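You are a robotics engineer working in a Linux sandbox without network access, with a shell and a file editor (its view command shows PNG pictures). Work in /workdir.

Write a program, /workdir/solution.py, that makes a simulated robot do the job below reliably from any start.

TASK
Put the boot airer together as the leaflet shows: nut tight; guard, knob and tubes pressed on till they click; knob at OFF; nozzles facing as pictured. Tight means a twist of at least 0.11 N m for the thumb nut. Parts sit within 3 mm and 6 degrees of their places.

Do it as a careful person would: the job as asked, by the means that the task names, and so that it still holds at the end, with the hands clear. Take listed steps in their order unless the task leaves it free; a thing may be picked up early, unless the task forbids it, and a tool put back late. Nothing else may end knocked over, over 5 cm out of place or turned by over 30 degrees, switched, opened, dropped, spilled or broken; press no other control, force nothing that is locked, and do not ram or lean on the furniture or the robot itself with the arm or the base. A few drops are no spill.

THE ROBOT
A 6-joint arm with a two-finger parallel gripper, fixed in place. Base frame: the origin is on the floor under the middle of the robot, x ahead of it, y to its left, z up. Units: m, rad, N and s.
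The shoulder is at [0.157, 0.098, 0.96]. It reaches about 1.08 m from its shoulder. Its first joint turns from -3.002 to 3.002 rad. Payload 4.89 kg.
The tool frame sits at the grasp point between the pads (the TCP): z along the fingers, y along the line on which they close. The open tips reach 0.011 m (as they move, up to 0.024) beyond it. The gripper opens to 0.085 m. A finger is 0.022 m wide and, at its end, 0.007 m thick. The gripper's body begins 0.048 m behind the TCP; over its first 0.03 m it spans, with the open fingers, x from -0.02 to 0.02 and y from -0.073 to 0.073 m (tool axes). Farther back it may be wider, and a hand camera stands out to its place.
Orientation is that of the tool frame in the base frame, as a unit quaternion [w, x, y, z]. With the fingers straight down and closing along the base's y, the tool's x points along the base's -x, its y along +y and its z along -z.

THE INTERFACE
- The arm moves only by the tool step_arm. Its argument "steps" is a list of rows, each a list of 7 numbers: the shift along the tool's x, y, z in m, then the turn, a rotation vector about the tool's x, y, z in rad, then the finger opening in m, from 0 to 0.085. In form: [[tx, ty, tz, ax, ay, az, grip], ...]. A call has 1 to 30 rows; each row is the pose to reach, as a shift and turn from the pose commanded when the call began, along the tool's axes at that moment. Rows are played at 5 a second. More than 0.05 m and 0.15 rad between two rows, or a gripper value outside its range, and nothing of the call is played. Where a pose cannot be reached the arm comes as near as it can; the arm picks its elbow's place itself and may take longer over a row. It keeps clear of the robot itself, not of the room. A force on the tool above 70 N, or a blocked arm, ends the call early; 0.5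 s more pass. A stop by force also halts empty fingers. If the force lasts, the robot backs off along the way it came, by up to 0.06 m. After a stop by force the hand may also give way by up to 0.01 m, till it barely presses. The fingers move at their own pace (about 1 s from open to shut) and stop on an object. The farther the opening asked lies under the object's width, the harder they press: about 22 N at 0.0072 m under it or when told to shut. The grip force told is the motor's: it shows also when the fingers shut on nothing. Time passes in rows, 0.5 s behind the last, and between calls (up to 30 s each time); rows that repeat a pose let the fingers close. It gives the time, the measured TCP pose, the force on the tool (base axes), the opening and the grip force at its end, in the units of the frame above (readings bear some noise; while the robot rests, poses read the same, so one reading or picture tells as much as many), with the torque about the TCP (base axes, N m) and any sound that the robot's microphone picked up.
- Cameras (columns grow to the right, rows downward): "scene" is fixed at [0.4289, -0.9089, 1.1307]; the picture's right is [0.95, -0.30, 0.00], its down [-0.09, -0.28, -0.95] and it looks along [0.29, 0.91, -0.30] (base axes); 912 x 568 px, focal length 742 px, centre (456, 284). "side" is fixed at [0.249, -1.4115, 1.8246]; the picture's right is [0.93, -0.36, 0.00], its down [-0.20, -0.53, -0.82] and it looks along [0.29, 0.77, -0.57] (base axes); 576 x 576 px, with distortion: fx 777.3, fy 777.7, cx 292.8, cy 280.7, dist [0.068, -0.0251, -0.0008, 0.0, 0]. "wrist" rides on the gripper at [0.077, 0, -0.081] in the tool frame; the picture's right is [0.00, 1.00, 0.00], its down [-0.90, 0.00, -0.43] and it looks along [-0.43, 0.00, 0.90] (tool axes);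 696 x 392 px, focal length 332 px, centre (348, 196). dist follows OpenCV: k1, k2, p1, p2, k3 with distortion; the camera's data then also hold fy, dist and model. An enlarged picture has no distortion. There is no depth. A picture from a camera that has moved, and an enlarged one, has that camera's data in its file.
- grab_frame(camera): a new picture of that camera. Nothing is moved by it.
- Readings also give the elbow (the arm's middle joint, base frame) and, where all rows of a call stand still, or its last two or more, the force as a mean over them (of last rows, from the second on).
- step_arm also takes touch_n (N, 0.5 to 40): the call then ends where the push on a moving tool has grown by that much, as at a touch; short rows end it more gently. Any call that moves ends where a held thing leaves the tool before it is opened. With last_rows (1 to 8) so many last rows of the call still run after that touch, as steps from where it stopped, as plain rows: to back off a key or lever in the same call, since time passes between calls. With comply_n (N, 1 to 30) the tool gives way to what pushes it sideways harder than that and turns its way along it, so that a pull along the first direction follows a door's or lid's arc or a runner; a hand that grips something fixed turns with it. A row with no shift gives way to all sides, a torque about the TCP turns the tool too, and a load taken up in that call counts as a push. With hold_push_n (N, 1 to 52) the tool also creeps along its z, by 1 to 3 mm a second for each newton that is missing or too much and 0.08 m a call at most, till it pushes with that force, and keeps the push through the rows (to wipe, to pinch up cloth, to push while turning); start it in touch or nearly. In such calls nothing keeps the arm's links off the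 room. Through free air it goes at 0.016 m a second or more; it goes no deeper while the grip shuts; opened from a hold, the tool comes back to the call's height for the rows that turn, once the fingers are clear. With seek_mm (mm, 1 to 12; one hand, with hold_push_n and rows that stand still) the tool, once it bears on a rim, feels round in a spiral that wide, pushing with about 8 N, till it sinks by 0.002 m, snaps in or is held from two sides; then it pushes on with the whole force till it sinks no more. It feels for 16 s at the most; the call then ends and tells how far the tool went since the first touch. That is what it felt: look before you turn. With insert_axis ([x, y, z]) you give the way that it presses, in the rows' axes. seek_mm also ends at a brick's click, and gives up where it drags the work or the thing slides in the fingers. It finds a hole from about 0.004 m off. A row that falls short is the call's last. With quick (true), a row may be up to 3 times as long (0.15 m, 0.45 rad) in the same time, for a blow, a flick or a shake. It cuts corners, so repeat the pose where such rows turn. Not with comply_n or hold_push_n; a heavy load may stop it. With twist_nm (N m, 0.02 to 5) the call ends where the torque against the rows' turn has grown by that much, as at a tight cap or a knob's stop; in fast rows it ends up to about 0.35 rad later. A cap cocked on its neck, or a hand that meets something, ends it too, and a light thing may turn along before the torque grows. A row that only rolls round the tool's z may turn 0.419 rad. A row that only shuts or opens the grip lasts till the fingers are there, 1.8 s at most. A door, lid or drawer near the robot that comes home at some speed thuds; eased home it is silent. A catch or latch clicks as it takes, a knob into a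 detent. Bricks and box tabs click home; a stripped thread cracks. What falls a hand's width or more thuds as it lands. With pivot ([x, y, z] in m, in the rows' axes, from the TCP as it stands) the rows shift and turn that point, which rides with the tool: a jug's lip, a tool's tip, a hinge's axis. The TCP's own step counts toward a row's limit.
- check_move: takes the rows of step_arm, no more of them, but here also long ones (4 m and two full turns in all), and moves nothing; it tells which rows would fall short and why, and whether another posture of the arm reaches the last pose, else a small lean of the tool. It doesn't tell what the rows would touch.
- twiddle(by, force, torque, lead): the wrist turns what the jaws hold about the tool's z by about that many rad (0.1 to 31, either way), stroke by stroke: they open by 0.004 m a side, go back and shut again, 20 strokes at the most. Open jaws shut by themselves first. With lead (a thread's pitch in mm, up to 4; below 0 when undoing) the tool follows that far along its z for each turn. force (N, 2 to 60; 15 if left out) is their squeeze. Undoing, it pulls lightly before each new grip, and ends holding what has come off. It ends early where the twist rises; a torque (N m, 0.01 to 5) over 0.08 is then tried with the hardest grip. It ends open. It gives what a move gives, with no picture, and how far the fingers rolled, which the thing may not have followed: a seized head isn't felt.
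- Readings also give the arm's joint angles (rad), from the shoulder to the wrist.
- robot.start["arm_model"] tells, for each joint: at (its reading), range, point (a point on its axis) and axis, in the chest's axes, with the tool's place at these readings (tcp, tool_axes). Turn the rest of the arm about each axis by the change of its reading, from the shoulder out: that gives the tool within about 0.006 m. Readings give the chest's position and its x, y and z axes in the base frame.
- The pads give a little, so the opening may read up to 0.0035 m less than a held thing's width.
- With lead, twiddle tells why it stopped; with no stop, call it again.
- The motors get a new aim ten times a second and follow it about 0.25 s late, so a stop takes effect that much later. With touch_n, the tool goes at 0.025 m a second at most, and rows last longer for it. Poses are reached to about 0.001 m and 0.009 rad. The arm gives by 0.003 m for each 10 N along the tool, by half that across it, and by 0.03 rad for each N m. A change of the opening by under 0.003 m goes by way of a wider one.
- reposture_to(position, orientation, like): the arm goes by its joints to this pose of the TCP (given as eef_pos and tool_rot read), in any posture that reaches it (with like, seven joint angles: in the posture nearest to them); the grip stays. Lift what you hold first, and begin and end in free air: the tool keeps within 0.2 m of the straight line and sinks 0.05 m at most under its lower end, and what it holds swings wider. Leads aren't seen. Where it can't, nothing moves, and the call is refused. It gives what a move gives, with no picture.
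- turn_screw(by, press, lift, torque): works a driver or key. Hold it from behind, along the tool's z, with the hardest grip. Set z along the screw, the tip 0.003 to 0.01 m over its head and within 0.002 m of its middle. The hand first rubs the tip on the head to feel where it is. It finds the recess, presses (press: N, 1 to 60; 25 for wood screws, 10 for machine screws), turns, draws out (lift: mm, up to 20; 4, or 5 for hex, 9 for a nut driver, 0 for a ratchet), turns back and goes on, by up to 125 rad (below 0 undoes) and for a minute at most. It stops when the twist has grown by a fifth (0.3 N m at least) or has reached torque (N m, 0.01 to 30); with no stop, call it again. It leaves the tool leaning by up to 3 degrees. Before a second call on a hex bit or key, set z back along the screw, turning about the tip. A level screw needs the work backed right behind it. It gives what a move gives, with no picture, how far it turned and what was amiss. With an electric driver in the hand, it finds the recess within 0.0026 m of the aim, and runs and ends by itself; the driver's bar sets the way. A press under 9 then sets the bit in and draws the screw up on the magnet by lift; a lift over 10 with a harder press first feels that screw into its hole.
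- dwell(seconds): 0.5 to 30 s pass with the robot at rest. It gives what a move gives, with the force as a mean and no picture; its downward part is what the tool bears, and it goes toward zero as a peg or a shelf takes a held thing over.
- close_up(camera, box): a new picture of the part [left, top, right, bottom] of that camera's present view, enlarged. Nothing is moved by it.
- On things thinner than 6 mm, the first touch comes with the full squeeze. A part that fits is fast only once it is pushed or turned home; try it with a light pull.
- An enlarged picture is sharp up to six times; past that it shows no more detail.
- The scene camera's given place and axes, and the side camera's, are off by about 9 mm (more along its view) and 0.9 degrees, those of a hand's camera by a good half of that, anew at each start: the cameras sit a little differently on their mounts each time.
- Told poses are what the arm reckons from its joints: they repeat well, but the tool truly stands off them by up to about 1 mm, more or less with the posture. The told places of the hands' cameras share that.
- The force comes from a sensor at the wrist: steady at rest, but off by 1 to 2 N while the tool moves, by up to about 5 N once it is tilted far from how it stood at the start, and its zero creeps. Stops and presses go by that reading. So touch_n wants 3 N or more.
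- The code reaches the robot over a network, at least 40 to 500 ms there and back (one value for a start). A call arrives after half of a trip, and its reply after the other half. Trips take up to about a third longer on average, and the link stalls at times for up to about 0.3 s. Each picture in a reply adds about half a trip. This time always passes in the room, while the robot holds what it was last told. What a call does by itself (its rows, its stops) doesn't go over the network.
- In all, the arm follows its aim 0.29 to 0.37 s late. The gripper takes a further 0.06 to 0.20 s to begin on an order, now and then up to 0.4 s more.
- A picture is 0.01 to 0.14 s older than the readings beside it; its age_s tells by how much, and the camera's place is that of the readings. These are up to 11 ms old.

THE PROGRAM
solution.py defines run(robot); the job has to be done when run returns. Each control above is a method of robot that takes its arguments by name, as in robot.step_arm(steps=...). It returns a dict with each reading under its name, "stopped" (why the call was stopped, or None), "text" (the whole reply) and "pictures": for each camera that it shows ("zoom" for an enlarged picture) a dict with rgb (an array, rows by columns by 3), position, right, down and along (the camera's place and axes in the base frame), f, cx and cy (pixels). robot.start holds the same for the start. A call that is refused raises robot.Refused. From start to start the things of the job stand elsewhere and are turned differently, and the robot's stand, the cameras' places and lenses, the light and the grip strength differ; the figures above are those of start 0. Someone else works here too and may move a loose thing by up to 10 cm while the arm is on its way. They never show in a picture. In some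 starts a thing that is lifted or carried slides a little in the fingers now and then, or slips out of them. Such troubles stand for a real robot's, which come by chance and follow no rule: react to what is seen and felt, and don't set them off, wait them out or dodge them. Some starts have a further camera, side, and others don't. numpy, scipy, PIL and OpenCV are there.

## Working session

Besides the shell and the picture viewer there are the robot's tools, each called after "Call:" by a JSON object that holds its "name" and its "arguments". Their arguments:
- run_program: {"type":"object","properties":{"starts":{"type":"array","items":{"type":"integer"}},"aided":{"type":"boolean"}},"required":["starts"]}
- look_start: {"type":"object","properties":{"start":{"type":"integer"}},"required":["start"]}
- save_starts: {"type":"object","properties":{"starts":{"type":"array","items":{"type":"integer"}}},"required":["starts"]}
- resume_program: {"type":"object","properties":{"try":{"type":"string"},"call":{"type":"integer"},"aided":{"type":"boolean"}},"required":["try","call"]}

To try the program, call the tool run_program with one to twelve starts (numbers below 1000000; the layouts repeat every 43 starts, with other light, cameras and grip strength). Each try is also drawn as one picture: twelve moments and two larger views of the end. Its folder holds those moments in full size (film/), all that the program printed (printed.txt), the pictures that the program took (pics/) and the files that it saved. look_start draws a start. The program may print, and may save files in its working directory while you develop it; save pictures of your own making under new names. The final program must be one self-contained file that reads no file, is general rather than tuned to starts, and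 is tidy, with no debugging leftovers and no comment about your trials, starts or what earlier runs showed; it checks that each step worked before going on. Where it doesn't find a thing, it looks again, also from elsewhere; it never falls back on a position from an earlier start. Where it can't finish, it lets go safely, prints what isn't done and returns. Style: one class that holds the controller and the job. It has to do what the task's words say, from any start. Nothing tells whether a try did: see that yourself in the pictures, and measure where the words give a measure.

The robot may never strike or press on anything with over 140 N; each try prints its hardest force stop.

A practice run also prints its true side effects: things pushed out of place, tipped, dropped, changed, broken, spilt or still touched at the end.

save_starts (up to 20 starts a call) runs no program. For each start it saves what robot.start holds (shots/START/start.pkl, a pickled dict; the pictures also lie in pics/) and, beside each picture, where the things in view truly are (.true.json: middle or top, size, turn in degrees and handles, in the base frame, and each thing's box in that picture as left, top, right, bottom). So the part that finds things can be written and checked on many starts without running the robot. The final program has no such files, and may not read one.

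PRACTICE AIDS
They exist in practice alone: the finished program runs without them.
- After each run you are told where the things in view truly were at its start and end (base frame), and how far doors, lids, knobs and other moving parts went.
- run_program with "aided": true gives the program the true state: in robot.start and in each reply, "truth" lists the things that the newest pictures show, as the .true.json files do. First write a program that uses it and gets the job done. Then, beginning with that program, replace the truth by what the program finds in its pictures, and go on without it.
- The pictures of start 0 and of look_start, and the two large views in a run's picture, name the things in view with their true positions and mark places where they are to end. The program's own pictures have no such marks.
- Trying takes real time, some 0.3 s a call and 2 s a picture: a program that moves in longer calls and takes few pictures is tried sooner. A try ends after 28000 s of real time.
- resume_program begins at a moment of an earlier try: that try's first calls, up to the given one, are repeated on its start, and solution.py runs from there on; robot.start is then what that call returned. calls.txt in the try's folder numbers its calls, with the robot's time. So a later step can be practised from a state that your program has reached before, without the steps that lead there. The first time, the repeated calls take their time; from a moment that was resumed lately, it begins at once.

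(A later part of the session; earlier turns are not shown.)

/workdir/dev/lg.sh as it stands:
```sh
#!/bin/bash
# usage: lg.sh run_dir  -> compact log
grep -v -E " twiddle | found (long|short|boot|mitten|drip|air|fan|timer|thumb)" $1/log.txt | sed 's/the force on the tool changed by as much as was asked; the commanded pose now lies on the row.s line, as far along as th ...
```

```bash
cd /workdir; cat dev/p3_move.py; cat dev/shots.py; awk 'NR%5==0' /tmp/load.txt | head -20
```

```text
    # -------------------------------------------------------------------- motion

    def note(self, reply):
        """Takes in a reply's readings; tells whether the call was stopped."""
        w, *xyz = reply["tool_rot"]
        self.tool = (shift(reply["eef_pos"] + self.bias[:3]) @ turn(self.bias[3:])
                     @ turn(Rotation.from_quat([*xyz, w]).as_rotvec()))
        self.width, self.now = reply["gripper_width"], reply
        self.sounds += str(reply.get("heard") or "")
        if reply["stopped"] or reply.get("heard"): self.log("   ", reply["stopped"], reply.get("heard"), reply["contact_force"])  #DEV
        return bool(reply["stopped"])

    def play(self, poses, **options):
        """Moves the tool through the poses; tells whether something stopped it."""
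        for first in range(0, len(poses), 22):
            steps = [inv(self.tool) @ pose for pose in poses[first:first + 22]]
            rows = [np.r_[step[:3, 3], rotvec(step), self.opening].tolist() for step in steps]
            if self.note(self.robot.step_arm(steps=rows + rows[-1:], **options)):
                return True
        return False

    def glide(self, target, step=0.045, **options):
        return self.play(line(self.tool, target, step), **options)

    def grip(self, opening):
        self.opening = float(np.clip(opening, 0, OPEN))
        self.note(self.robot.step_arm(steps=[[0, 0, 0, 0, 0, 0, self.opening]] * 2))

    @staticmethod
    def cargo(opening, load=None):
        """Balls that cover the hand and what it holds, in the tool frame."""
        balls = hand_skin(round(opening / MM))
        if load is None:
            return balls
        held = load.kind.skin
        return np.vstack([balls, np.c_[apply(load.hold, held[:, :3]), held[:, 3]]])

    @staticmethod
    def leeway(pose, balls, bodies, enough=0.03):
        """The room that the arm and the tool's balls have at a pose; negative if there is none."""
        angles = posture(pose)
        if angles is None:
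            return -1.0
        links = stance(angles)[1]
        if norm(links[:19, :3] - apply(pose @ CAMERA, -Z * 0.02)).min() < 0.09:
            return -1.0
        room = gap(np.c_[apply(pose, balls[:, :3]), balls[:, 3]], bodies, enough)
        return room if room < 0 else gap(links + [0, 0, 0, 0.012], bodies, room)

    def raised(self, pose, balls, level, room):
        """The pose lifted till all is above a level, and drawn in till it is in reach and has room."""
        lift = max(0, self.board[2, 3] + level - apply(pose, balls[:, :3])[:, 2].min())
        inward = unit((SHOULDER - pose[:3, 3]) * [1, 1, 0])
        options = [shift(Z * lift + inward * pull) @ pose for pull in np.arange(0, 0.25, 0.01)]
        walls = moved(self.board, WALL_AND_SHELF)
        return next((option for option in options if self.leeway(option, balls, walls, room) >= room), None)

    def is_clear(self, poses):
        balls, bodies = self.cargo(max(self.width, self.opening), self.load), self.obstacles()
        return all(self.leeway(pose, balls, bodies) > 0 for pose in poses)

    def route(self, target):
        """A way to the target, over everything on the bench unless it is close by; None if there is none."""
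        if len(line(self.tool, target)) < 4 and self.is_clear(line(self.tool, target, 0.01)):
            return line(self.tool, target)
        balls = self.cargo(max(self.width, self.opening), self.load)
        bodies = self.obstacles()
        tight = min(0, *(gap(np.c_[apply(end, balls[:, :3]), balls[:, 3]], bodies)
                         for end in (self.tool, target))) - MM
        for room, level in product((0.015, 0.06), np.arange(0.145, 0.36, 0.03)):
            up, over = (self.raised(end, balls, level, room) for end in (self.tool, target))
            if up is None or over is None:
                continue
            fine = [stance(q)[0] for q in np.linspace(posture(up), posture(over), 41)]
            pace = max(max(norm(b[:3, 3] - a[:3, 3]) / 0.045, norm(rotvec(inv(a) @ b)) / 0.13)
                       for a, b in zip(fine, fine[1:]))
            across = [stance(q)[0] for q in np.linspace(posture(up), posture(over), int(40 * pace) + 2)]
            legs = line(self.tool, up, 0.015) + line(over, target, 0.015)
            if (all(self.leeway(pose, balls, bodies) > 0.012 for pose in across[1:-1])
                    and all(self.leeway(pose, balls, bodies) > tight for pose in legs)):
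                return line(self.tool, up) + across[1:] + line(over, target)
        return None

    def travel(self, target):
        way = self.route(target)
        if way is None:
            raise Setback("there is no clear way for the arm")
        if self.play(way) or norm(self.tool[:3, 3] - target[:3, 3]) > 0.015:
            raise Setback(f"a move ended early ({self.now['stopped']})")

    def look(self, points=None):
        """A picture from the hand camera, enlarged about the given points."""
        box = np.array([(0, 0), self.lens.rgb.shape[1::-1]])
        if points is not None:
            self.lens.pose = self.tool @ CAMERA @ self.mount
            pixels = self.project(self.lens, points)
            wanted = np.clip([pixels.min(0) - 14, pixels.max(0) + 14], *box)
            if np.ptp(wanted, axis=0).min() > 24:
                box = wanted
        reply = self.robot.close_up(camera="wrist", box=box.astype(int).ravel().tolist())
        view = self.as_view(reply["pictures"]["zoom"], self.width)
        self.bias += 0.15 * np.r_[view.tool[:3, 3] - self.tool[:3, 3], rotvec(view.tool @ inv(self.tool))]
        self.shots += 1; view.number = self.shots  #DEV
        return view

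    def gaze(self, eye, target, yaw=0.0):
        """Brings the camera as near to eye as it can, facing the target; tells whether it could."""
        balls, bodies = self.cargo(OPEN), self.obstacles()
        for share in np.arange(0, 1, 0.04):
            place = eye + share * (HOME - eye) * [1, 1, 0]
            pose = (shift(place) @ turn(swing(-Z, target - place)) @ turn(Z * (yaw - 90) * DEG)
                    @ DOWN @ inv(CAMERA))
            if self.leeway(pose, balls, bodies) > 0.025 and self.route(pose):
                self.travel(pose)
                return True
        return False

    # ------------------------------------------------------------------ planning

    @staticmethod
    @lru_cache(maxsize=None)
    def grasp_pose(style, spin, lean):
        """The tool's pose in the part's frame."""
        lowest = style.height - style.depth * np.cos(lean * DEG) - 11 * abs(np.sin(lean * DEG))
        height = style.height + max(0, style.floor - lowest)
        return (turn(Z * spin * DEG) @ shift(np.array([*style.aside, height]) * MM) @ turn(Y * lean * DEG)
                @ DOWN @ shift(Z * (style.depth * MM - tip(style.width))))

    def seat_pose(self, spot, yaw, height):
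        return self.base @ shift(*np.array(spot) * MM, height) @ turn(Z * yaw * DEG)

    @staticmethod
    def frames(part):
        """The part's own frame, spun level if it is round, and also end for end if that is the same."""
        kind, frames = part.kind, [part.pose]
        if kind.reversible:
            frames.append(part.pose @ about(kind.middle, X * np.pi))
        for frame in frames:
            toward = frame[2, :2] if abs(frame[2, 2]) < 0.997 else frame[0, :2]
            if frame[2, 2] > -0.4:
                yield frame if kind.period else frame @ turn(Z * np.arctan2(toward[1], toward[0]))

    def crowding(self, poses, balls, floors, others):
        """The cost of having little room at these poses; infinite if there is none."""
        room = 0.006
        for pose in poses:
            if self.leeway(pose, balls, floors, MM) < -0.3 * MM:
                return np.inf
            room = self.leeway(pose, balls, others, room)
            if room < 0:
                return np.inf
        return 4 * (1 - room / 0.006) ** 2

    def choose_grasp(self, part, placing, limit=np.inf):
        """The cheapest way to take a part, or None; placing gives a grasp's further cost and its goal."""
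        own = [] if part.kind is SEAL else moved(part.pose, part.kind.bodies)
        floors, others = self.floors() + own, self.clutter(part)
        options = []
        for frame, style in product(self.frames(part), PINCHES[part.kind]):
            for spin, lean in product(style.spins, style.leans):
                tool = frame @ self.grasp_pose(style, spin, lean)
                if tool[2, 2] < -0.55 and abs(tool[2, 1]) < 0.6 and posture(tool) is not None:
                    cost = (style.cost + abs(lean) / 12 + angle(tool[:3, 2], -Z) ** 2 * 4
                            + 4 * abs(tool[2, 1]) + 0.3 * angle(tool[:3, 1], Y)
                            + self.doubt * self.chance.random())
                    options += [(cost + 2 * n, frame, style, spin, lean, style.width + slack * MM)
                                for n, slack in enumerate(style.slacks)]
        best = None
        for cost, frame, style, spin, lean, opening in sorted(options, key=lambda entry: entry[0]):
            if cost >= limit:
                break
            grasp = self.grasp_pose(style, spin, lean)
            cost += self.crowding([frame @ grasp @ shift(-Z * back) for back in (0, 0.02, HOVER)],
                                  self.cargo(opening), floors, others)
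            if cost < limit:
                cost += self.crowding([shift(Z * up) @ frame @ grasp for up in (0.03, 0.06)],
                                      self.cargo(style.width, Record(kind=part.kind, hold=inv(grasp))),
                                      floors[:1], others) / 2
            if cost < limit:
                extra, goal = placing(frame, style, spin, lean, opening)
                if cost + extra < limit:
                    limit = cost + extra
                    best = Record(cost=limit, part=part, frame=frame, grasp=grasp, opening=opening,
                                  style=style, goal=goal)
                    best.info = (PINCHES[part.kind].index(style), float(spin), lean, round(opening / MM))  #DEV
        return best

    def plan_fitting(self, part, step, spots, limit=np.inf):
        """A plan to bring a part to one of the spots; its goal is (spot, yaw)."""
        floors, others = self.floors(), self.clutter(part)

        @lru_cache(maxsize=None)
        def trouble(style, spin, lean, opening, spot):
            down, above = (self.seat_pose(spot, 0, height) @ self.grasp_pose(style, spin, lean)
                           for height in (step.release, step.hover + 0.01))
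            return (self.crowding([down, above, down @ shift(-Z * HOVER)], self.cargo(opening), floors, others)
                    + 0.8 * angle(down[:3, 1], Y) + 2 * max(0, -down[2, 0]))

        def placing(frame, style, spin, lean, opening):
            if style.soft or (part.kind is SEAL and angle(frame[:3, 2], Z) > 5 * DEG):
                return np.inf, None
            return min((trouble(style, (spin + yaw) % 360, lean, opening, spot), (spot, yaw))
                       for spot in spots for yaw in step.yaws or range(0, 360, 15))

        return self.choose_grasp(part, placing, limit)

    def plan_moving(self, part, place):
        """A plan to set a part down at another place; its goal is the part's pose there."""
        floors, others = self.floors(), self.clutter(part)

        def placing(frame, style, spin, lean, opening):
            if part.kind is SEAL and not style.soft:
                return np.inf, None
            goal = place @ inv(part.pose) @ frame
            down = shift(Z * MM) @ goal @ self.grasp_pose(style, spin, lean)
            poses = [down, shift(Z * HOVER) @ down, down @ shift(-Z * HOVER)]
            return self.crowding(poses, self.cargo(opening), floors, others), goal

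        return self.choose_grasp(part, placing)

    def free_places(self, part):
        """Poses for a part on clear patches of the board: upright, or lying with its top toward the arm."""
        middle, axis = apply(part.pose, part.kind.middle), part.pose[:3, 2]
        level = turn(swing(axis, Z) * (angle(axis, Z) < 55 * DEG))
        bodies = self.clutter(part) + moved(self.base, HEATER) + moved(self.board, SEAL_STANDS)
        for spin, patch in product((0, 50, -50, 100, -100), PATCHES):
            patch = apply(self.board, np.array([*patch, 0]) * MM)
            heading = swing(axis * [1, 1, 0], (SHOULDER - patch) * [1, 1, 0]) * (axis[2] < 0.57)
            place = shift(patch) @ turn(heading + Z * spin * DEG) @ level @ shift(-middle) @ part.pose
            place[2, 3] += patch[2] - apply(place, part.kind.points)[:, 2].min()
            balls = np.c_[apply(place, part.kind.skin[:, :3]), part.kind.skin[:, 3]]
            if gap(balls, bodies) > 0.018:
                yield place
"""shots.py run cols n n n ... : montage of shots with the fitted outline"""
exec(open('/workdir/dev/off.py').read())
run=sys.argv[1]; cols=int(sys.argv[2]); ns=[int(x) for x in sys.argv[3:]]
fs=sorted(glob.glob(f'/workdir/runs/{run}/pics/*zoom.png'),key=lambda f:int(f.split('/')[-1].split('_')[0]))
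F=[]
if os.path.exists(f'/workdir/runs/{run}/fits.pkl'):
    with open(f'/workdir/runs/{run}/fits.pkl','rb') as f:
        while True:
            try: F.append(pickle.load(f))
            except EOFError: break
a=blank(); ims=[]
for n in ns:
    r=[x for x in F if abs(n) in x['views']]
    if r: a.mount=r[-1]['mount']
    v=a.as_view(load(fs[abs(n)-1]),r[-1]['width'] if r else .085); im=v.rgb.copy()
    if r and n>0: draw(a,v,KINDS[r[-1]['kind']],r[-1]['pose'],im=im)
    cv2.putText(im,f"{abs(n)} {r[-1]['tag'] if r else ''}",(5,20),0,.6,(255,255,0),2); ims.append(im)
while len(ims)%cols: ims.append(ims[0]*0)
m=np.vstack([np.hstack(ims[i:i+cols]) for i in range(0,len(ims),cols)])
if m.shape[1]>1500: m=cv2.resize(m,None,fx=1500/m.shape[1],fy=1500/m.shape[1],interpolation=cv2.INTER_AREA)
save('/tmp/m.png',m)
16:36:02 0.02 311
16:41:03 1.61 1389
16:46:03 0.21 1401
16:51:03 1.64 1442
16:56:03 0.99 1196
17:01:03 1.22 820
17:06:03 0.61 679
17:11:03 0.60 695
17:16:04 0.35 566
17:21:04 0.26 511
17:26:04 0.45 506
17:31:04 0.08 376
```

```bash
cd /workdir; cat dev/p2_see.py
```

```text
class Assembler:
    """The arm's controller and the assembly job."""

    # ------------------------------------------------------------------ pictures

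    def as_view(self, picture, opening):
        told = shift(picture["position"])
        u, _, v = np.linalg.svd(np.array([picture[k] for k in ("right", "down", "along")]).T)
        told[:3, :3] = u @ v
        return Record(rgb=np.ascontiguousarray(picture["rgb"]), told=told, pose=told @ self.mount,
                      f=picture["f"], centre=np.array([picture["cx"], picture["cy"]]) - 0.5,
                      tool=told @ inv(CAMERA), fingers=hand(round(opening / MM))[:8])

    @staticmethod
    def project(view, points):
        local = (points - view.pose[:3, 3]) @ view.pose[:3, :3]
        return local[..., :2] / np.maximum(local[..., 2:], 0.005) * view.f + view.centre

    @staticmethod
    def framed(view, pixels, border=2):
        (height, width), u, v = view.rgb.shape[:2], pixels[..., 0], pixels[..., 1]
        return (u > border) & (v > border) & (u < width - 1 - border) & (v < height - 1 - border)

    @staticmethod
    def sample(image, pixels):
        return cv2.remap(image, np.asarray(pixels, np.float32), None, cv2.INTER_LINEAR,
                         borderMode=cv2.BORDER_REPLICATE)

    def outline_mask(self, view, bodies, pose):
        mask = np.zeros(view.rgb.shape[:2], np.uint8)
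        for body in bodies:
            pixels = self.project(view, apply(pose, body.points)).round().astype(np.int32)
            cv2.fillConvexPoly(mask, cv2.convexHull(pixels), 1)
        return mask

    def likeness(self, rgb, colour):
        """How well each pixel matches a colour, from 0 to 1."""
        rgb = rgb.astype(np.float32) / self.cast + 8
        hue, vivid, light = cv2.split(cv2.cvtColor(rgb, cv2.COLOR_RGB2HSV))
        if colour in HUES:
            bounds, least = HUES[colour]
            match = np.interp(wrap(hue - 120, 360) + 120, bounds, (0, 1, 1, 0))
            match *= ramp(vivid, least, least + 0.1)
        else:
            match = np.interp(light / self.white, SHADES[colour], (0, 1, 1, 0)) * ramp(vivid, 0.28, 0.18)
            match *= ramp((rgb[..., 0] + rgb[..., 2]) / rgb[..., 1], 1.76, 1.88)
        return match.astype(np.float32)

    # ------------------------------------------------- heater base and calibration

    def dark_spots(self, view):
        """Round dark patches with white all about them: their pixels and radii."""
        grey = cv2.GaussianBlur(view.rgb, (0, 0), 0.7).min(2)
        white = np.percentile(grey, 97)
        spots = []
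        for level in (0.62, 0.45):
            contours, _ = cv2.findContours((grey < level * white).astype(np.uint8), cv2.RETR_LIST,
                                           cv2.CHAIN_APPROX_NONE)
            for contour in contours:
                area = -cv2.contourArea(contour, True)
                if not 25 < area < 12000:
                    continue
                centre, axes, _ = cv2.fitEllipse(contour)
                around = centre + (contour[:, 0] - centre) * 1.6
                if (min(axes) > 0.45 * max(axes) and area > 0.7 * axes[0] * axes[1]
                        and np.median(self.sample(grey, around[None])) > 0.62 * white
                        and all(norm(spot[:2] - centre) > 4 for spot in spots)):
                    spots.append(np.r_[centre, max(axes) / 2])
        return np.reshape(spots, (-1, 3))

    def spot_base(self, view):
        """The base's rough pose from the pattern of its motor disc and spigot holes, or None."""
        spots = self.dark_spots(view)
        eye = view.pose[:3, 3]
        rays = np.c_[(spots[:, :2] - view.centre) / view.f, np.ones(len(spots))] @ view.pose[:3, :3].T
        rays /= -rays[:, 2:]
        pattern = np.vstack([HOLES, np.array([*MOTOR, 58]) * MM])
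        radii = np.array([9, 9, 9, 9, 27]) * MM
        best, found = 3.0, None
        for i, j, a, b in product(range(len(spots)), range(len(spots)), range(4), range(4)):
            if i == j or a >= b:
                continue
            ratio = complex(*(rays[i] - rays[j])[:2]) / complex(*(HOLES[a] - HOLES[b])[:2])
            if abs(np.angle(ratio)) > 60 * DEG or not 0.2 < 1 / abs(ratio) < 0.8:
                continue
            pose = shift(eye + rays[i] / abs(ratio)) @ turn(Z * np.angle(ratio)) @ shift(-HOLES[a])
            points = apply(pose, pattern)
            miss = norm(self.project(view, points)[:, None] - spots[:, :2])
            size = view.f * radii / apply(inv(view.pose), points)[:, 2]
            alike = np.abs(np.log(spots[:, 2] / size[:, None])) < 0.4
            score = (ramp(miss, 8, 2) * alike).max(1).sum()
            if score > best:
                best, found = score, pose
        return found

    def hole_pixels(self, view, base):
        """The middles of the spigot holes that show cleanly: (hole number, pixel) pairs."""
        spots = self.dark_spots(view)
        grey = view.rgb.astype(np.float32).mean(2)
        offsets = np.arange(-2, 2.01, 0.25)
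        found = []
        for number, hole in enumerate(HOLES if len(spots) else []):
            middle = self.project(view, apply(base, hole))
            ring = self.project(view, apply(base, hole + circle(9, 0))) - middle
            spot = spots[np.argmin(norm(spots[:, :2] - middle))]
            if norm(spot[:2] - middle) > 3.5 * spot[2] or abs(np.log(spot[2] / norm(ring).max())) > 0.3:
                continue
            normal = unit((np.roll(ring, 1, 0) - np.roll(ring, -1, 0))[:, ::-1] * [1, -1])
            normal *= np.sign((normal * ring).sum())
            design, fit = np.c_[normal, np.ones(len(ring))], np.r_[spot[:2], 0]
            for _ in range(4):
                lines = (fit[:2] + ring)[:, None] + normal[:, None] * (offsets + fit[2])[:, None]
                rise = np.maximum(np.diff(self.sample(grey, lines)), 0) ** 2 + 1e-6
                edge = rise @ (offsets[1:] - 0.125) / rise.sum(1)
                step = np.linalg.lstsq(design, edge, rcond=None)[0]
                fit += step
            if np.std(edge - design @ step) < 0.25 and self.framed(view, fit[:2] + ring).all():
                found.append((number, fit[:2]))
        return found

    def solve_mount(self, views):
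        """Fits the base's pose and the hand camera's true mounting together."""
        seen = [(view, self.hole_pixels(view, self.base)) for view in views]
        seen = [(view, [n for n, _ in holes], np.array([p for _, p in holes]))
                for view, holes in seen if holes]
        if len(seen) < 5:
            return False

        def unpack(x):
            return shift(x[:3]) @ self.base @ turn(x[3:6]), shift(x[6:9]) @ turn(x[9:])

        def errors(x):
            base, mount = unpack(x)
            rows = [base[:2, 2] / 0.0015, x[6:9] / 0.008, x[9:] / 0.01]
            for view, numbers, pixels in seen:
                view.pose = view.told @ mount
                miss = self.project(view, apply(base, HOLES[numbers])) - pixels
                rows += [miss.mean(0) / 0.2, (miss - miss.mean(0)).ravel() / 0.08]
            return np.concatenate(rows)

        result = least_squares(errors, np.zeros(12), x_scale=MM)
        result = least_squares(errors, result.x, x_scale=MM, loss="soft_l1", f_scale=1.5)
        self.base, self.mount = unpack(result.x)
        for view in views:
            view.pose = view.told @ self.mount
        return np.median(np.abs(result.fun)) < 2

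    def learn_cast(self, views):
        """Takes the camera's colour cast from the base's white deck."""
        deck = apply(self.base, np.array(list(product((-5, 10, 25), range(-90, 91, 10), [DECK]))) * MM)
        colours = np.vstack([self.sample(v.rgb, self.project(v, deck)[None])[0] for v in views])
        colours = colours[(colours.min(1) > 90) & (colours.max(1) < 250)]
        if len(colours):
            self.cast = np.median(colours / colours.mean(1, keepdims=True), 0).astype(np.float32)
            self.white = float(np.median(colours))

    # ------------------------------------------------------- fitting parts to views

    def contour(self, view, kind, pose, hiders):
        """A part's outline and marks where they show: points, picture normals and which are marks."""
        eye = view.pose[:3, 3]
        own = moved(pose, kind.bodies)
        spacing = kind.size / 16 * view.f / norm(pose[:3, 3] - eye)
        points, normals, owner = [], [], []
        for number, body in enumerate(own):
            pixels = self.project(view, body.points)
            order = cv2.convexHull(pixels.astype(np.float32), returnPoints=False).ravel()
            order = np.r_[order, order[0]]
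            loop, sides = body.points[order], np.diff(pixels[order], axis=0)
            length = np.r_[0, np.cumsum(norm(sides))]
            at = np.interp(np.arange(spacing / 2, length[-1], spacing)[:200], length, np.arange(len(loop)))
            side = at.astype(int)
            points.append(loop[side] + (loop[side + 1] - loop[side]) * (at - side)[:, None])
            normals.append(unit(sides[side, ::-1] * [1, -1]))
            owner += [number] * len(side)
        points, normals = np.vstack(points), np.vstack(normals)
        free = (np.isinf(crossing(own, eye, points)) | np.eye(len(own), dtype=bool)[owner]).all(1)

        spots = apply(pose, kind.marks[:, :3])
        bright, face = kind.marks[:, 3:6] @ pose[:3, :3].T, kind.marks[:, 6:] @ pose[:3, :3].T
        pixels = self.project(view, spots)
        across = unit((self.project(view, spots + np.cross(bright, face) * MM) - pixels)[:, ::-1] * [1, -1])
        across *= np.sign((across * (self.project(view, spots + bright * MM) - pixels)).sum(1))[:, None]
        facing = (unit(eye - spots) * face).sum(1) > 0.3
        facing &= crossing(own, eye, spots, -0.5 * MM).min(1) > 1

        points = np.vstack([points[free], spots[facing]])
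        normals = np.vstack([normals[free], across[facing]])
        marked = np.arange(len(points)) >= free.sum()
        cover = crossing(hiders + moved(view.tool, view.fingers), eye, points, MM).min(1)
        shown = ((1 - cover) * norm(points - eye) < 4 * MM) & self.framed(view, self.project(view, points))
        return points[shown], normals[shown], marked[shown], shown.mean()

    def edge_offsets(self, view, kind, pixels, normals, marked, reach):
        """How far along each normal the picture's best matching edge lies, and how clear it is."""
        step = max(reach / 10, 0.45)
        offsets = np.arange(-14, 15) * step
        lines = pixels[:, None] + normals[:, None] * offsets[:, None]
        aside = (normals[:, ::-1] * [1, -1])[:, None] * max(1, step)
        rgb = np.mean([self.sample(view.rgb, lines + k * aside) for k in (-1, 0, 1)], 0, np.float32)
        like = cv2.blur(self.likeness(rgb, kind.colours[-1]), (3, 1))
        inner, outer = like[:, :-6], like[:, 6:]
        change = rgb[:, 4:-2] - rgb[:, 2:-4] + 0.5 * (rgb[:, 5:-1] - rgb[:, 1:-5])
        rise = change.mean(2)
        tint = norm(change - rise[..., None])
        slope = np.where(marked[:, None], np.maximum(rise, 0), np.hypot(rise, 1.5 * tint))
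        clear = slope / (slope + 0.09 * self.white)
        clear *= np.where(marked[:, None], 1, (0.1 + 0.9 * inner) * (1 - 0.7 * outer))
        best = np.argmax((clear * (1 - 0.4 * np.linspace(-1, 1, 23) ** 2))[:, 1:-1], 1) + 1
        near = np.abs(np.arange(23) - best[:, None]) <= 3
        weights = near * slope ** 3 + 1e-9
        return weights @ offsets[3:-3] / weights.sum(1), ramp(clear[np.arange(len(best)), best], 0.1, 0.4)

    def fit(self, kind, pose, views, hiders, reach=6, spread=(20, 20, 20, 30, 30, 30), axes=np.eye(4)):
        """Refines a part's pose by its edges. Gives the pose and the share of edges that agree.

        reach: how far to search (mm). spread: how far the pose may be off (mm, degrees) in the axes.
        """
        start, quality = pose, 0.0
        prior = np.kron(np.eye(2), axes[:3, :3].T) / (np.repeat([MM, DEG], 3) * spread)[:, None]
        for span in np.r_[reach, np.geomspace(reach, 1.2, 6), 1.2] * MM:
            middle = apply(pose, kind.middle)
            rows = [prior]
            sides = [prior @ np.r_[apply(start, kind.middle) - middle, rotvec(start @ inv(pose))]]
            agree = []
            for view in views:
                points, normals, marked, _ = self.contour(view, kind, pose, hiders)
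                if len(points) < 8:
                    continue
                pixels = self.project(view, points)
                scale = view.f / norm(middle - view.pose[:3, 3])
                miss, clear = self.edge_offsets(view, kind, pixels, normals, marked, span * scale)
                nudges = [np.tile(e, (len(points), 1)) for e in (X, Y, Z)]
                nudges += [np.cross(e, points - middle) for e in (X, Y, Z)]
                slopes = ((self.project(view, points + np.array(nudges) * MM) - pixels) * normals).sum(2)
                weights = clear / (1 + (miss / max(0.35 * span * scale, 1)) ** 2) ** 2
                weights = np.sqrt(weights) / np.hypot(0.9, 0.4 * MM * scale)
                rows.append(slopes.T / MM * weights[:, None])
                sides.append(miss * weights)
                agree += list(clear * ramp(np.abs(miss) / np.hypot(1.0, 0.6 * MM * scale), 1.5, 0.7))
            step = np.linalg.lstsq(np.vstack(rows), np.concatenate(sides), rcond=None)[0]
            if not kind.period:
                step[3:] -= pose[:3, 2] * (pose[:3, 2] @ step[3:])
            pose = shift(step[:3]) @ about(middle, step[3:]) @ pose
            quality = np.sum(agree) / max(len(agree), 25)
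        return pose, quality

    @staticmethod
    def in_the_way(bodies, views, point, radius):
        """Those of the bodies that may hide something near the point."""
        hit = np.min([crossing(bodies, view.pose[:3, 3], point[None], radius)[0] for view in views], 0)
        return [body for body, enter in zip(bodies, hit) if enter < 1.1]

    # ---------------------------------------------------------- finding the parts

    def colour_space(self, views, solids):
        """For each colour, the share of views in which each cell over the bench shows it."""
        shares = np.zeros((7, *GRID), np.float32)
        seen = np.full(GRID, 0.8, np.float32)
        cells = np.indices(GRID).reshape(3, GRID[0], -1).transpose(1, 2, 0) * CELL + CORNER
        cells = np.ascontiguousarray(cells, np.float32)
        for view in views:
            local = cv2.transform(cells, (inv(view.pose) @ self.board)[:3])
            pixels = local[..., :2] / np.maximum(local[..., 2:], 0.01) * view.f + np.float32(view.centre)
            height, width = view.rgb.shape[:2]
            rays = (np.indices((width // 4, height // 4)).T.reshape(-1, 2) * 4 + 1.5 - view.centre) / view.f
            depth = crossing(solids + moved(view.tool, view.fingers), view.pose[:3, 3],
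                             apply(view.pose, np.c_[rays, np.ones(len(rays))]), 2 * MM).min(1)
            depth = cv2.resize(np.minimum(depth, 9).reshape(height // 4, -1), (width, height),
                               interpolation=cv2.INTER_NEAREST)
            shown = self.framed(view, pixels) & (local[..., 2] < self.sample(depth, pixels))
            seen += shown.reshape(GRID)
            smooth = cv2.GaussianBlur(view.rgb, (0, 0), 0.7)
            for colour in range(7):
                like = cv2.blur(self.likeness(smooth, colour), (3, 3))
                shares[colour] += (self.sample(like, pixels) * shown).reshape(GRID)
        return shares / seen

    def guesses(self, kind, shares, ground, count):
        """The likeliest resting poses for a kind of part, by how well its shape fills its colour."""
        border = np.array([20, 20, 32])
        space = np.pad(np.minimum(shares[kind.colours].sum(0), 1), border[:, None])
        cells = np.argwhere(cv2.dilate(shares[kind.colours[0]].max(2), np.ones((9, 9))) > 0.45)
        cells = cells[np.all((cells > 4) & (cells < np.array(GRID[:2]) - 5), axis=1)]
        cells = np.c_[cells, ground[tuple(cells.T)]]
        strides = np.array(space.strides) // space.itemsize
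        origins = (cells + border) @ strides

        def filling(probes):
            offsets = (probes[probes[:, 2] > 0] / CELL).round().astype(int) @ strides
            return space.ravel()[origins[:, None] + offsets].mean(1)

        found = []
        for number, rest in enumerate(kind.rests):
            span = (np.pi if kind.reversible else 2 * np.pi) if number else max(kind.period, DEG)
            yaws = np.arange(0, span, 12 * DEG)
            poses = [turn(Z * yaw) @ rest for yaw in yaws]
            scores = np.array([filling(apply(pose, kind.inside)) - 0.8 * filling(apply(pose, kind.outside))
                               for pose in poses])
            for _ in range((count + 1) * (3 if span > 2 else 1) + 1):
                if scores.max(initial=0) < 0.06:
                    break
                best, cell = np.unravel_index(scores.argmax(), scores.shape)
                found.append(self.board @ shift(cells[cell] * CELL + CORNER) @ poses[best])
                distance = norm((cells - cells[cell])[:, :2]) * CELL
                scores[np.ix_(np.abs(wrap(yaws - yaws[best], span)) < span / 7, distance < 0.02)] = 0
                scores[:, distance < 0.035] *= 0.75
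        return found

    def aim_knob(self, pose, views):
        """Turns a knob's pose so that its x lies along the white pointer."""
        spokes = np.stack([circle(radius, 18.4, 72) for radius in range(4, 14)])
        glow = np.zeros(72)
        for view in views:
            pixels = self.project(view, apply(pose, spokes))
            glow += (self.sample(view.rgb, pixels).min(2) * self.framed(view, pixels)).sum(0)
        return pose @ turn(Z * np.argmax(glow + np.roll(glow, 1) + np.roll(glow, -1)) * 5 * DEG)

    def match(self, kind, guess, views, bodies):
        """Fits a rough guess to the views that show it best: the pose and its quality."""
        middle = apply(guess, kind.middle)
        hiders = self.in_the_way(bodies, views, middle, kind.size)
        ranked = sorted([(self.contour(view, kind, guess, hiders)[3], view) for view in views
                         if self.framed(view, self.project(view, middle))],
                        key=lambda entry: -entry[0] / norm(entry[1].pose[:3, 3] - middle))
        views = [view for share, view in ranked[:5] if share > 0.35]
        if len(views) < 2 or max(share for share, _ in ranked) < 0.65:
            return guess, 0.0
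        pose, quality = self.fit(kind, guess, views, hiders, 8, (20, 20, 1, 1.5, 1.5, 30))
        if kind is KNOB:
            pose = self.aim_knob(pose, views)
        return self.fit(kind, pose, views, hiders, 5) if quality > 0.15 else (pose, quality)

    def find_leaflet(self, views):
        hiders = moved(self.base, HEATER[:1])
        for yaw, y in product((0, 8, -8), (0, -0.06, 0.06, -0.12, 0.12, -0.18, 0.18)):
            pose = self.board @ shift(0.162, y, -0.0045) @ turn(Z * yaw * DEG)
            for reach in (35, 12):
                pose, quality = self.fit(LEAFLET, pose, views, hiders, reach, (30, 30, 0.5, 0.1, 0.1, 10))
            if quality > 0.65:
                return pose
        return None

    def find_parts(self, views):
        """Finds anew every part that is not yet fitted."""
        self.parts = [part for part in self.parts if part.seat]
        fitted = [body for part in self.parts for body in moved(part.pose, part.kind.bodies)]
        shares = self.colour_space(views, moved(self.base, HEATER[:2]) + self.leaflet + fitted)
        floors = BOARD[:1] + SEAL_STANDS + moved(inv(self.board) @ self.base, HEATER[:1])
        columns = np.indices((*GRID[:2], 1)).reshape(3, -1).T * CELL + CORNER
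        ground = np.maximum(1 - crossing(floors, Z * 20, columns).min(1), 0) * 20 / CELL
        ground = ground.round().astype(int).reshape(GRID[:2])
        for kind, count in STOCK:
            wanted = count - sum(part.kind is kind for part in self.parts)
            doubtful = []
            seats = [self.seat_pose(spot, (step.yaws or [0])[0], height) for step in STEPS if step.kind is kind
                     for spot in self.free_spots(step) for height in (step.seat, step.mouth - 3 * MM)]
            for guess in self.guesses(kind, shares, ground, wanted) + seats if wanted else []:
                if wanted and self.vacant(kind, guess):
                    pose, quality = self.match(kind, guess, views, self.obstacles())
                    if quality > 0.8:
                        wanted -= self.admit(kind, pose, quality)
                    elif quality > 0.42:
                        doubtful.append((pose, quality))
            for pose, quality in sorted(doubtful, key=lambda entry: -entry[1]):
                if wanted:
                    wanted -= self.admit(kind, pose, quality)

    def vacant(self, kind, pose, but=None):
        core = np.c_[apply(pose, (kind.inside + kind.middle) / 2), np.zeros(len(kind.inside))]
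        others = [body for part in self.parts if part is not but and not part.seat
                  for body in moved(part.pose, part.kind.bodies)]
        return gap(core, others + self.leaflet + moved(self.base, HEATER[:1])) > -3 * MM

    def admit(self, kind, pose, quality):
        if not self.vacant(kind, pose):
            return False
        self.parts.append(Record(kind=kind, pose=self.settled(kind, pose, 9, 4), seat=None))
        self.parts[-1].quality = quality; self.log('found', kind.name, round(quality, 2), self.tell(pose, self.board))  #DEV
        return True

    def settled(self, kind, pose, tilt=4, sink=2.5):
        """Stands a part squarely on what is under it, if it is within tilt (degrees) and sink (mm) of that."""
        if kind.reversible and pose[2, 2] < -0.7:
            pose = pose @ about(kind.middle, X * np.pi)
        upright = about(apply(pose, kind.middle), swing(pose[:3, 2], self.board[:3, 2])) @ pose
        height = (inv(self.board) @ upright)[2, 3] / MM
        level = min((BENCH, 0, 8, DECK), key=lambda level: abs(level - height))
        if angle(pose[:3, 2], Z) < tilt * DEG and abs(level - height) < sink:
            return shift(Z * (level - height) * MM) @ upright
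        return pose
```

```bash
cd /workdir; for s in 2 14; do echo == $s; dev/lg.sh runs/013_start$s | awk '/plan seal/{f=1} f' | head -48 | cut -c1-170; done
```

```text
== 2
396 #36 plan seal ring 0.2 (0, 45.0, 0, 20) ((-20, -128), 315)
404 #37   inspect 1.0 [0.0 -0.1 -0.4 | 0.0 0.1 0.0] [-211.8 -235.0 7.6 | 0.0 0.1 -0.0]
404 #37 plan seal ring 0.2 (0, 45.0, 0, 20) ((-20, -128), 315)
406 #38   inspect 1.0 [0.0 0.0 -0.4 | -0.1 0.1 -0.0] [-211.8 -235.0 7.6 | -0.1 0.1 -0.0]
414 #38   grip [0.4 -0.4 -0.4 | 0.0 -0.1 -0.4] 0.0112 40.8 [-0.8, -0.1, -0.1]
420 #39   hold 0.82 [0.6 1.9 1.1 | 5.3 -0.9 0.0] 0.0109
425 #39     stopped in row 4: touch None [0.2, 0.6, -0.1]
425 #39   lower 5 True [-19.5 -128.4 76.0 | -0.0 0.2 -45.0] 0.0109
429 #40   seated 0.12 [-0.1 0.4 -3.8 | -0.1 -0.4 -0.0]
431 #41   seated 0.13 [0.1 0.0 -4.0 | 1.5 0.1 -0.1]
435 #42   seated 0.11 [0.3 0.1 -3.0 | 1.5 -2.9 0.2]
435 #42 SETBACK the seal ring is not on its seat
471 #52 found seal ring 0.88 [-212.0 -310.0 8.1 | 1.4 1.2 -0.0]
471 #52 found seal ring 0.86 [-211.7 309.7 8.2 | -0.8 0.4 -0.0]
471 #52 found seal ring 0.85 [-211.8 234.8 8.2 | -1.3 0.8 0.0]
471 #52 plan seal ring 0.2 (0, 330.0, 0, 20) ((-20, -128), 30)
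493 #53   inspect 0.99 [0.1 0.1 -0.2 | -0.1 -0.1 -0.0] [-211.7 235.0 7.8 | -0.1 -0.1 -0.0]
493 #53 plan seal ring 0.2 (0, 330.0, 0, 20) ((-20, -128), 30)
495 #54   inspect 0.88 [0.0 -0.2 -0.6 | -0.5 -0.7 -0.0] [-211.7 234.8 7.4 | -0.5 -0.7 -0.0]
500 #54     stopped in row 7: touch None [0.1, 0.6, -0.5]
501 #54 SETBACK the fingers met something at the seal ring
541 #64 found seal ring 0.88 [-211.8 234.7 8.6 | 1.0 1.5 -0.0]
541 #64 found seal ring 0.88 [-211.7 -309.7 7.8 | 1.4 2.8 0.0]
541 #64 found seal ring 0.89 [-211.8 309.6 8.6 | -0.7 0.3 0.0]
541 #64 plan seal ring 0.5 (0, 330.0, 0, 20) ((-20, -128), 30)
559 #65   inspect 1.0 [-0.4 -0.0 -0.4 | 0.1 0.1 0.0] [-212.0 -309.8 7.6 | 0.1 0.1 -0.0]
559 #65 plan seal ring 0.5 (0, 330.0, 0, 20) ((-20, -128), 30)
561 #66   inspect 0.87 [-0.0 0.2 -0.0 | 0.4 0.3 0.0] [-212.0 -309.6 8.0 | 0.4 0.3 -0.0]
566 #66     stopped in row 8: touch None [0.2, 0.4, -0.4]
567 #66 SETBACK the fingers met something at the seal ring
602 #76 found seal ring 0.86 [-211.7 234.9 8.2 | -0.4 1.9 -0.0]
602 #76 found seal ring 0.87 [-211.8 309.8 8.4 | -1.0 1.5 0.0]
602 #76 found seal ring 0.64 [-212.4 -310.2 8.3 | 0.3 -0.2 0.0]
602 #76 plan seal ring 0.7 (0, 345.0, 0, 20) ((-20, -128), 15)
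624 #77   inspect 0.98 [-0.4 0.0 -0.3 | -0.2 -0.1 -0.0] [-212.0 235.0 7.7 | -0.2 -0.1 -0.0]
624 #77 plan seal ring 0.7 (0, 345.0, 0, 20) ((-20, -128), 15)
626 #78   inspect 0.99 [-0.2 0.4 0.5 | 0.2 0.4 -0.0] [-212.2 235.4 8.5 | 0.2 0.4 -0.0]
633 #78   grip [-0.7 -0.4 -0.7 | 0.0 0.0 0.4] 0.0112 40.8 [0.2, -0.5, 0.0]
640 #79   hold 0.82 [-0.0 0.5 0.9 | 1.4 0.5 0.0] 0.0109
646 #79     stopped in row 4: touch None [-0.1, 0.2, 0.7]
646 #79   lower 5 True [-19.8 -128.0 75.3 | -0.2 0.0 14.6] 0.0109
649 #80   seated 0.13 [0.2 0.0 -3.7 | -1.6 -0.2 0.0]
652 #81   seated 0.1 [0.2 0.2 -3.5 | -0.3 -1.1 -0.1]
656 #82   seated 0.13 [0.5 0.3 -3.5 | 0.2 -2.6 0.2]
656 #82 SETBACK the seal ring is not on its seat
691 #92 found seal ring 0.9 [-211.9 309.7 7.9 | -1.3 0.4 0.0]
691 #92 found seal ring 0.61 [-212.3 -309.8 8.6 | 1.1 1.1 0.1]
691 #92 plan seal ring 0.4 (0, 15.0, 0, 20) ((-20, -128), 345)
== 14
384 #37 plan seal ring 0.1 (0, 15.0, 0, 20) ((-20, -128), 345)
392 #38   inspect 0.99 [0.1 0.1 0.1 | -0.0 -0.0 -0.0] [-212.0 309.8 8.1 | -0.0 -0.0 0.0]
392 #38 plan seal ring 0.1 (0, 15.0, 0, 20) ((-20, -128), 345)
394 #39   inspect 0.96 [-0.4 0.3 1.0 | -0.0 0.5 0.0] [-212.5 310.1 9.0 | -0.0 0.5 0.0]
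400 #39   grip [-0.5 -0.1 -0.1 | 0.0 0.0 -0.2] 0.0112 19.0 [0.4, -0.1, 0.2]
408 #40   hold 0.86 [-0.4 0.2 -0.4 | 0.9 1.0 0.0] 0.0112
413 #40     stopped in row 5: touch None [0.2, 0.1, 1.0]
413 #40   lower 5 True [-19.8 -128.0 76.4 | -0.1 0.2 -15.0] 0.0112
416 #41   seated 0.91 [0.2 -0.4 17.8 | 26.8 8.0 1.0]
419 #42   seated 0.89 [-0.2 -0.4 18.4 | 27.0 8.5 0.2]
422 #43   seated 0.9 [-0.0 -0.5 18.0 | 26.2 9.0 -1.8]
429 #43     stopped in row 8: touch None [-0.3, 1.0, 1.1]
429 #43   pushed [-0.0 0.1 -85.1 | -0.1 0.1 -0.4]
434 #43     stopped in row 7: touch None [-0.2, 0.9, 0.2]
434 #43   pushed [-0.2 0.1 -80.3 | -0.2 0.1 0.3]
437 #44   seated 0.9 [0.9 -2.7 19.0 | 22.5 8.5 -0.3]
440 #45   seated 0.86 [0.8 -2.8 19.3 | 22.5 8.7 -0.2]
443 #46   seated 0.89 [0.9 -2.8 19.2 | 22.5 8.7 -0.2]
450 #46     stopped in row 8: touch None [0.0, 0.4, 0.9]
450 #46   pushed [0.1 1.0 -85.2 | 0.3 0.0 0.0]
455 #46     stopped in row 7: touch None [-0.3, -0.1, -0.1]
455 #46   pushed [0.1 0.4 -78.2 | 0.0 0.0 0.0]
458 #47   seated 0.83 [1.0 -2.1 18.3 | 32.3 14.4 0.3]
460 #48   seated 0.83 [1.2 -2.0 18.0 | 32.3 14.4 0.1]
464 #49   seated 0.83 [0.9 -2.0 18.3 | 32.3 14.6 0.1]
464 #50   seated 0.84 [0.8 -1.9 18.0 | 32.5 14.4 -0.5]
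468 #51   seated 0.85 [0.7 -2.1 18.6 | 32.4 14.6 -0.5]
471 #52   seated 0.85 [0.7 -2.1 18.6 | 32.4 14.6 -0.5]
478 #52     stopped in row 8: touch None [-1.4, 1.8, 1.4]
478 #52   pushed [-0.5 1.2 -85.8 | -0.3 -0.0 -0.2]
484 #52     stopped in row 12: touch None [0.4, -1.3, 0.4]
484 #52   pushed [-0.2 -0.9 -64.4 | 0.4 0.1 0.3]
487 #53   seated 0.37 [-2.2 -1.0 20.7 | 33.6 11.8 -1.5]
490 #54   seated 0.3 [-0.9 -0.8 18.3 | 35.6 12.4 -1.5]
494 #55   seated 0.3 [0.1 -0.9 16.4 | 35.3 9.7 -2.1]
494 #55 SETBACK the seal ring is not on its seat
528 #65 found seal ring 0.9 [-211.8 -310.0 8.2 | 2.4 0.9 -0.0]
528 #65 found seal ring 0.89 [-211.8 -235.2 8.1 | 2.0 1.2 -0.0]
528 #65 found seal ring 0.87 [-212.0 235.0 8.3 | 0.1 0.7 -0.0]
528 #65 plan seal ring 0.2 (0, 15.0, 0, 20) ((-20, -128), 345)
544 #66   inspect 1.0 [-0.3 0.1 -0.3 | 0.1 0.2 0.0] [-212.1 -310.1 7.7 | 0.1 0.2 0.0]
544 #66 plan seal ring 0.2 (0, 15.0, 0, 20) ((-20, -128), 345)
546 #67   inspect 1.0 [0.0 -0.0 -0.3 | 0.1 0.2 0.0] [-212.0 -310.1 7.7 | 0.1 0.2 0.0]
552 #67   grip [0.1 -0.2 0.3 | 0.5 0.1 0.0] 0.0116 15.5 [-0.5, 0.1, 0.2]
558 #68   hold 0.76 [-0.1 0.3 0.1 | 1.3 -0.2 0.0] 0.0112
563 #68     stopped in row 3: touch None [-0.7, 1.0, 1.4]
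563 #68   lower 5 True [-19.8 -127.7 87.4 | 0.2 0.2 -15.0] 0.0112
565 #69   hold 0.72 [-0.0 -0.2 0.0 | -0.2 0.2 0.0] 0.0112
```

```bash
cd /workdir; export OMP_NUM_THREADS=1; python3 dev/shots.py 013_start2 3 -38 -39 -40 -41 -43 -53; cp /tmp/m.png /tmp/m2.png; python3 dev/shots.py 013_start14 3 -40 -41 -42 -44 -47 -53; cp /tmp/m.png /tmp/m14.png; for s in 0 1 2 5 6 7 8 9 10 13 14 18; do echo == $s; dev/lg.sh runs/013_start$s | awk '/plan seal/{f=1} /plan short/{f=0} f' | grep -E "grip|hold|lower|seated|SETBACK|pushed|left the" | head -22 | cut -c1-110; done > /tmp/seal.txt; wc /tmp/seal.txt
```

```text
  267  3074 15041 /tmp/seal.txt
```

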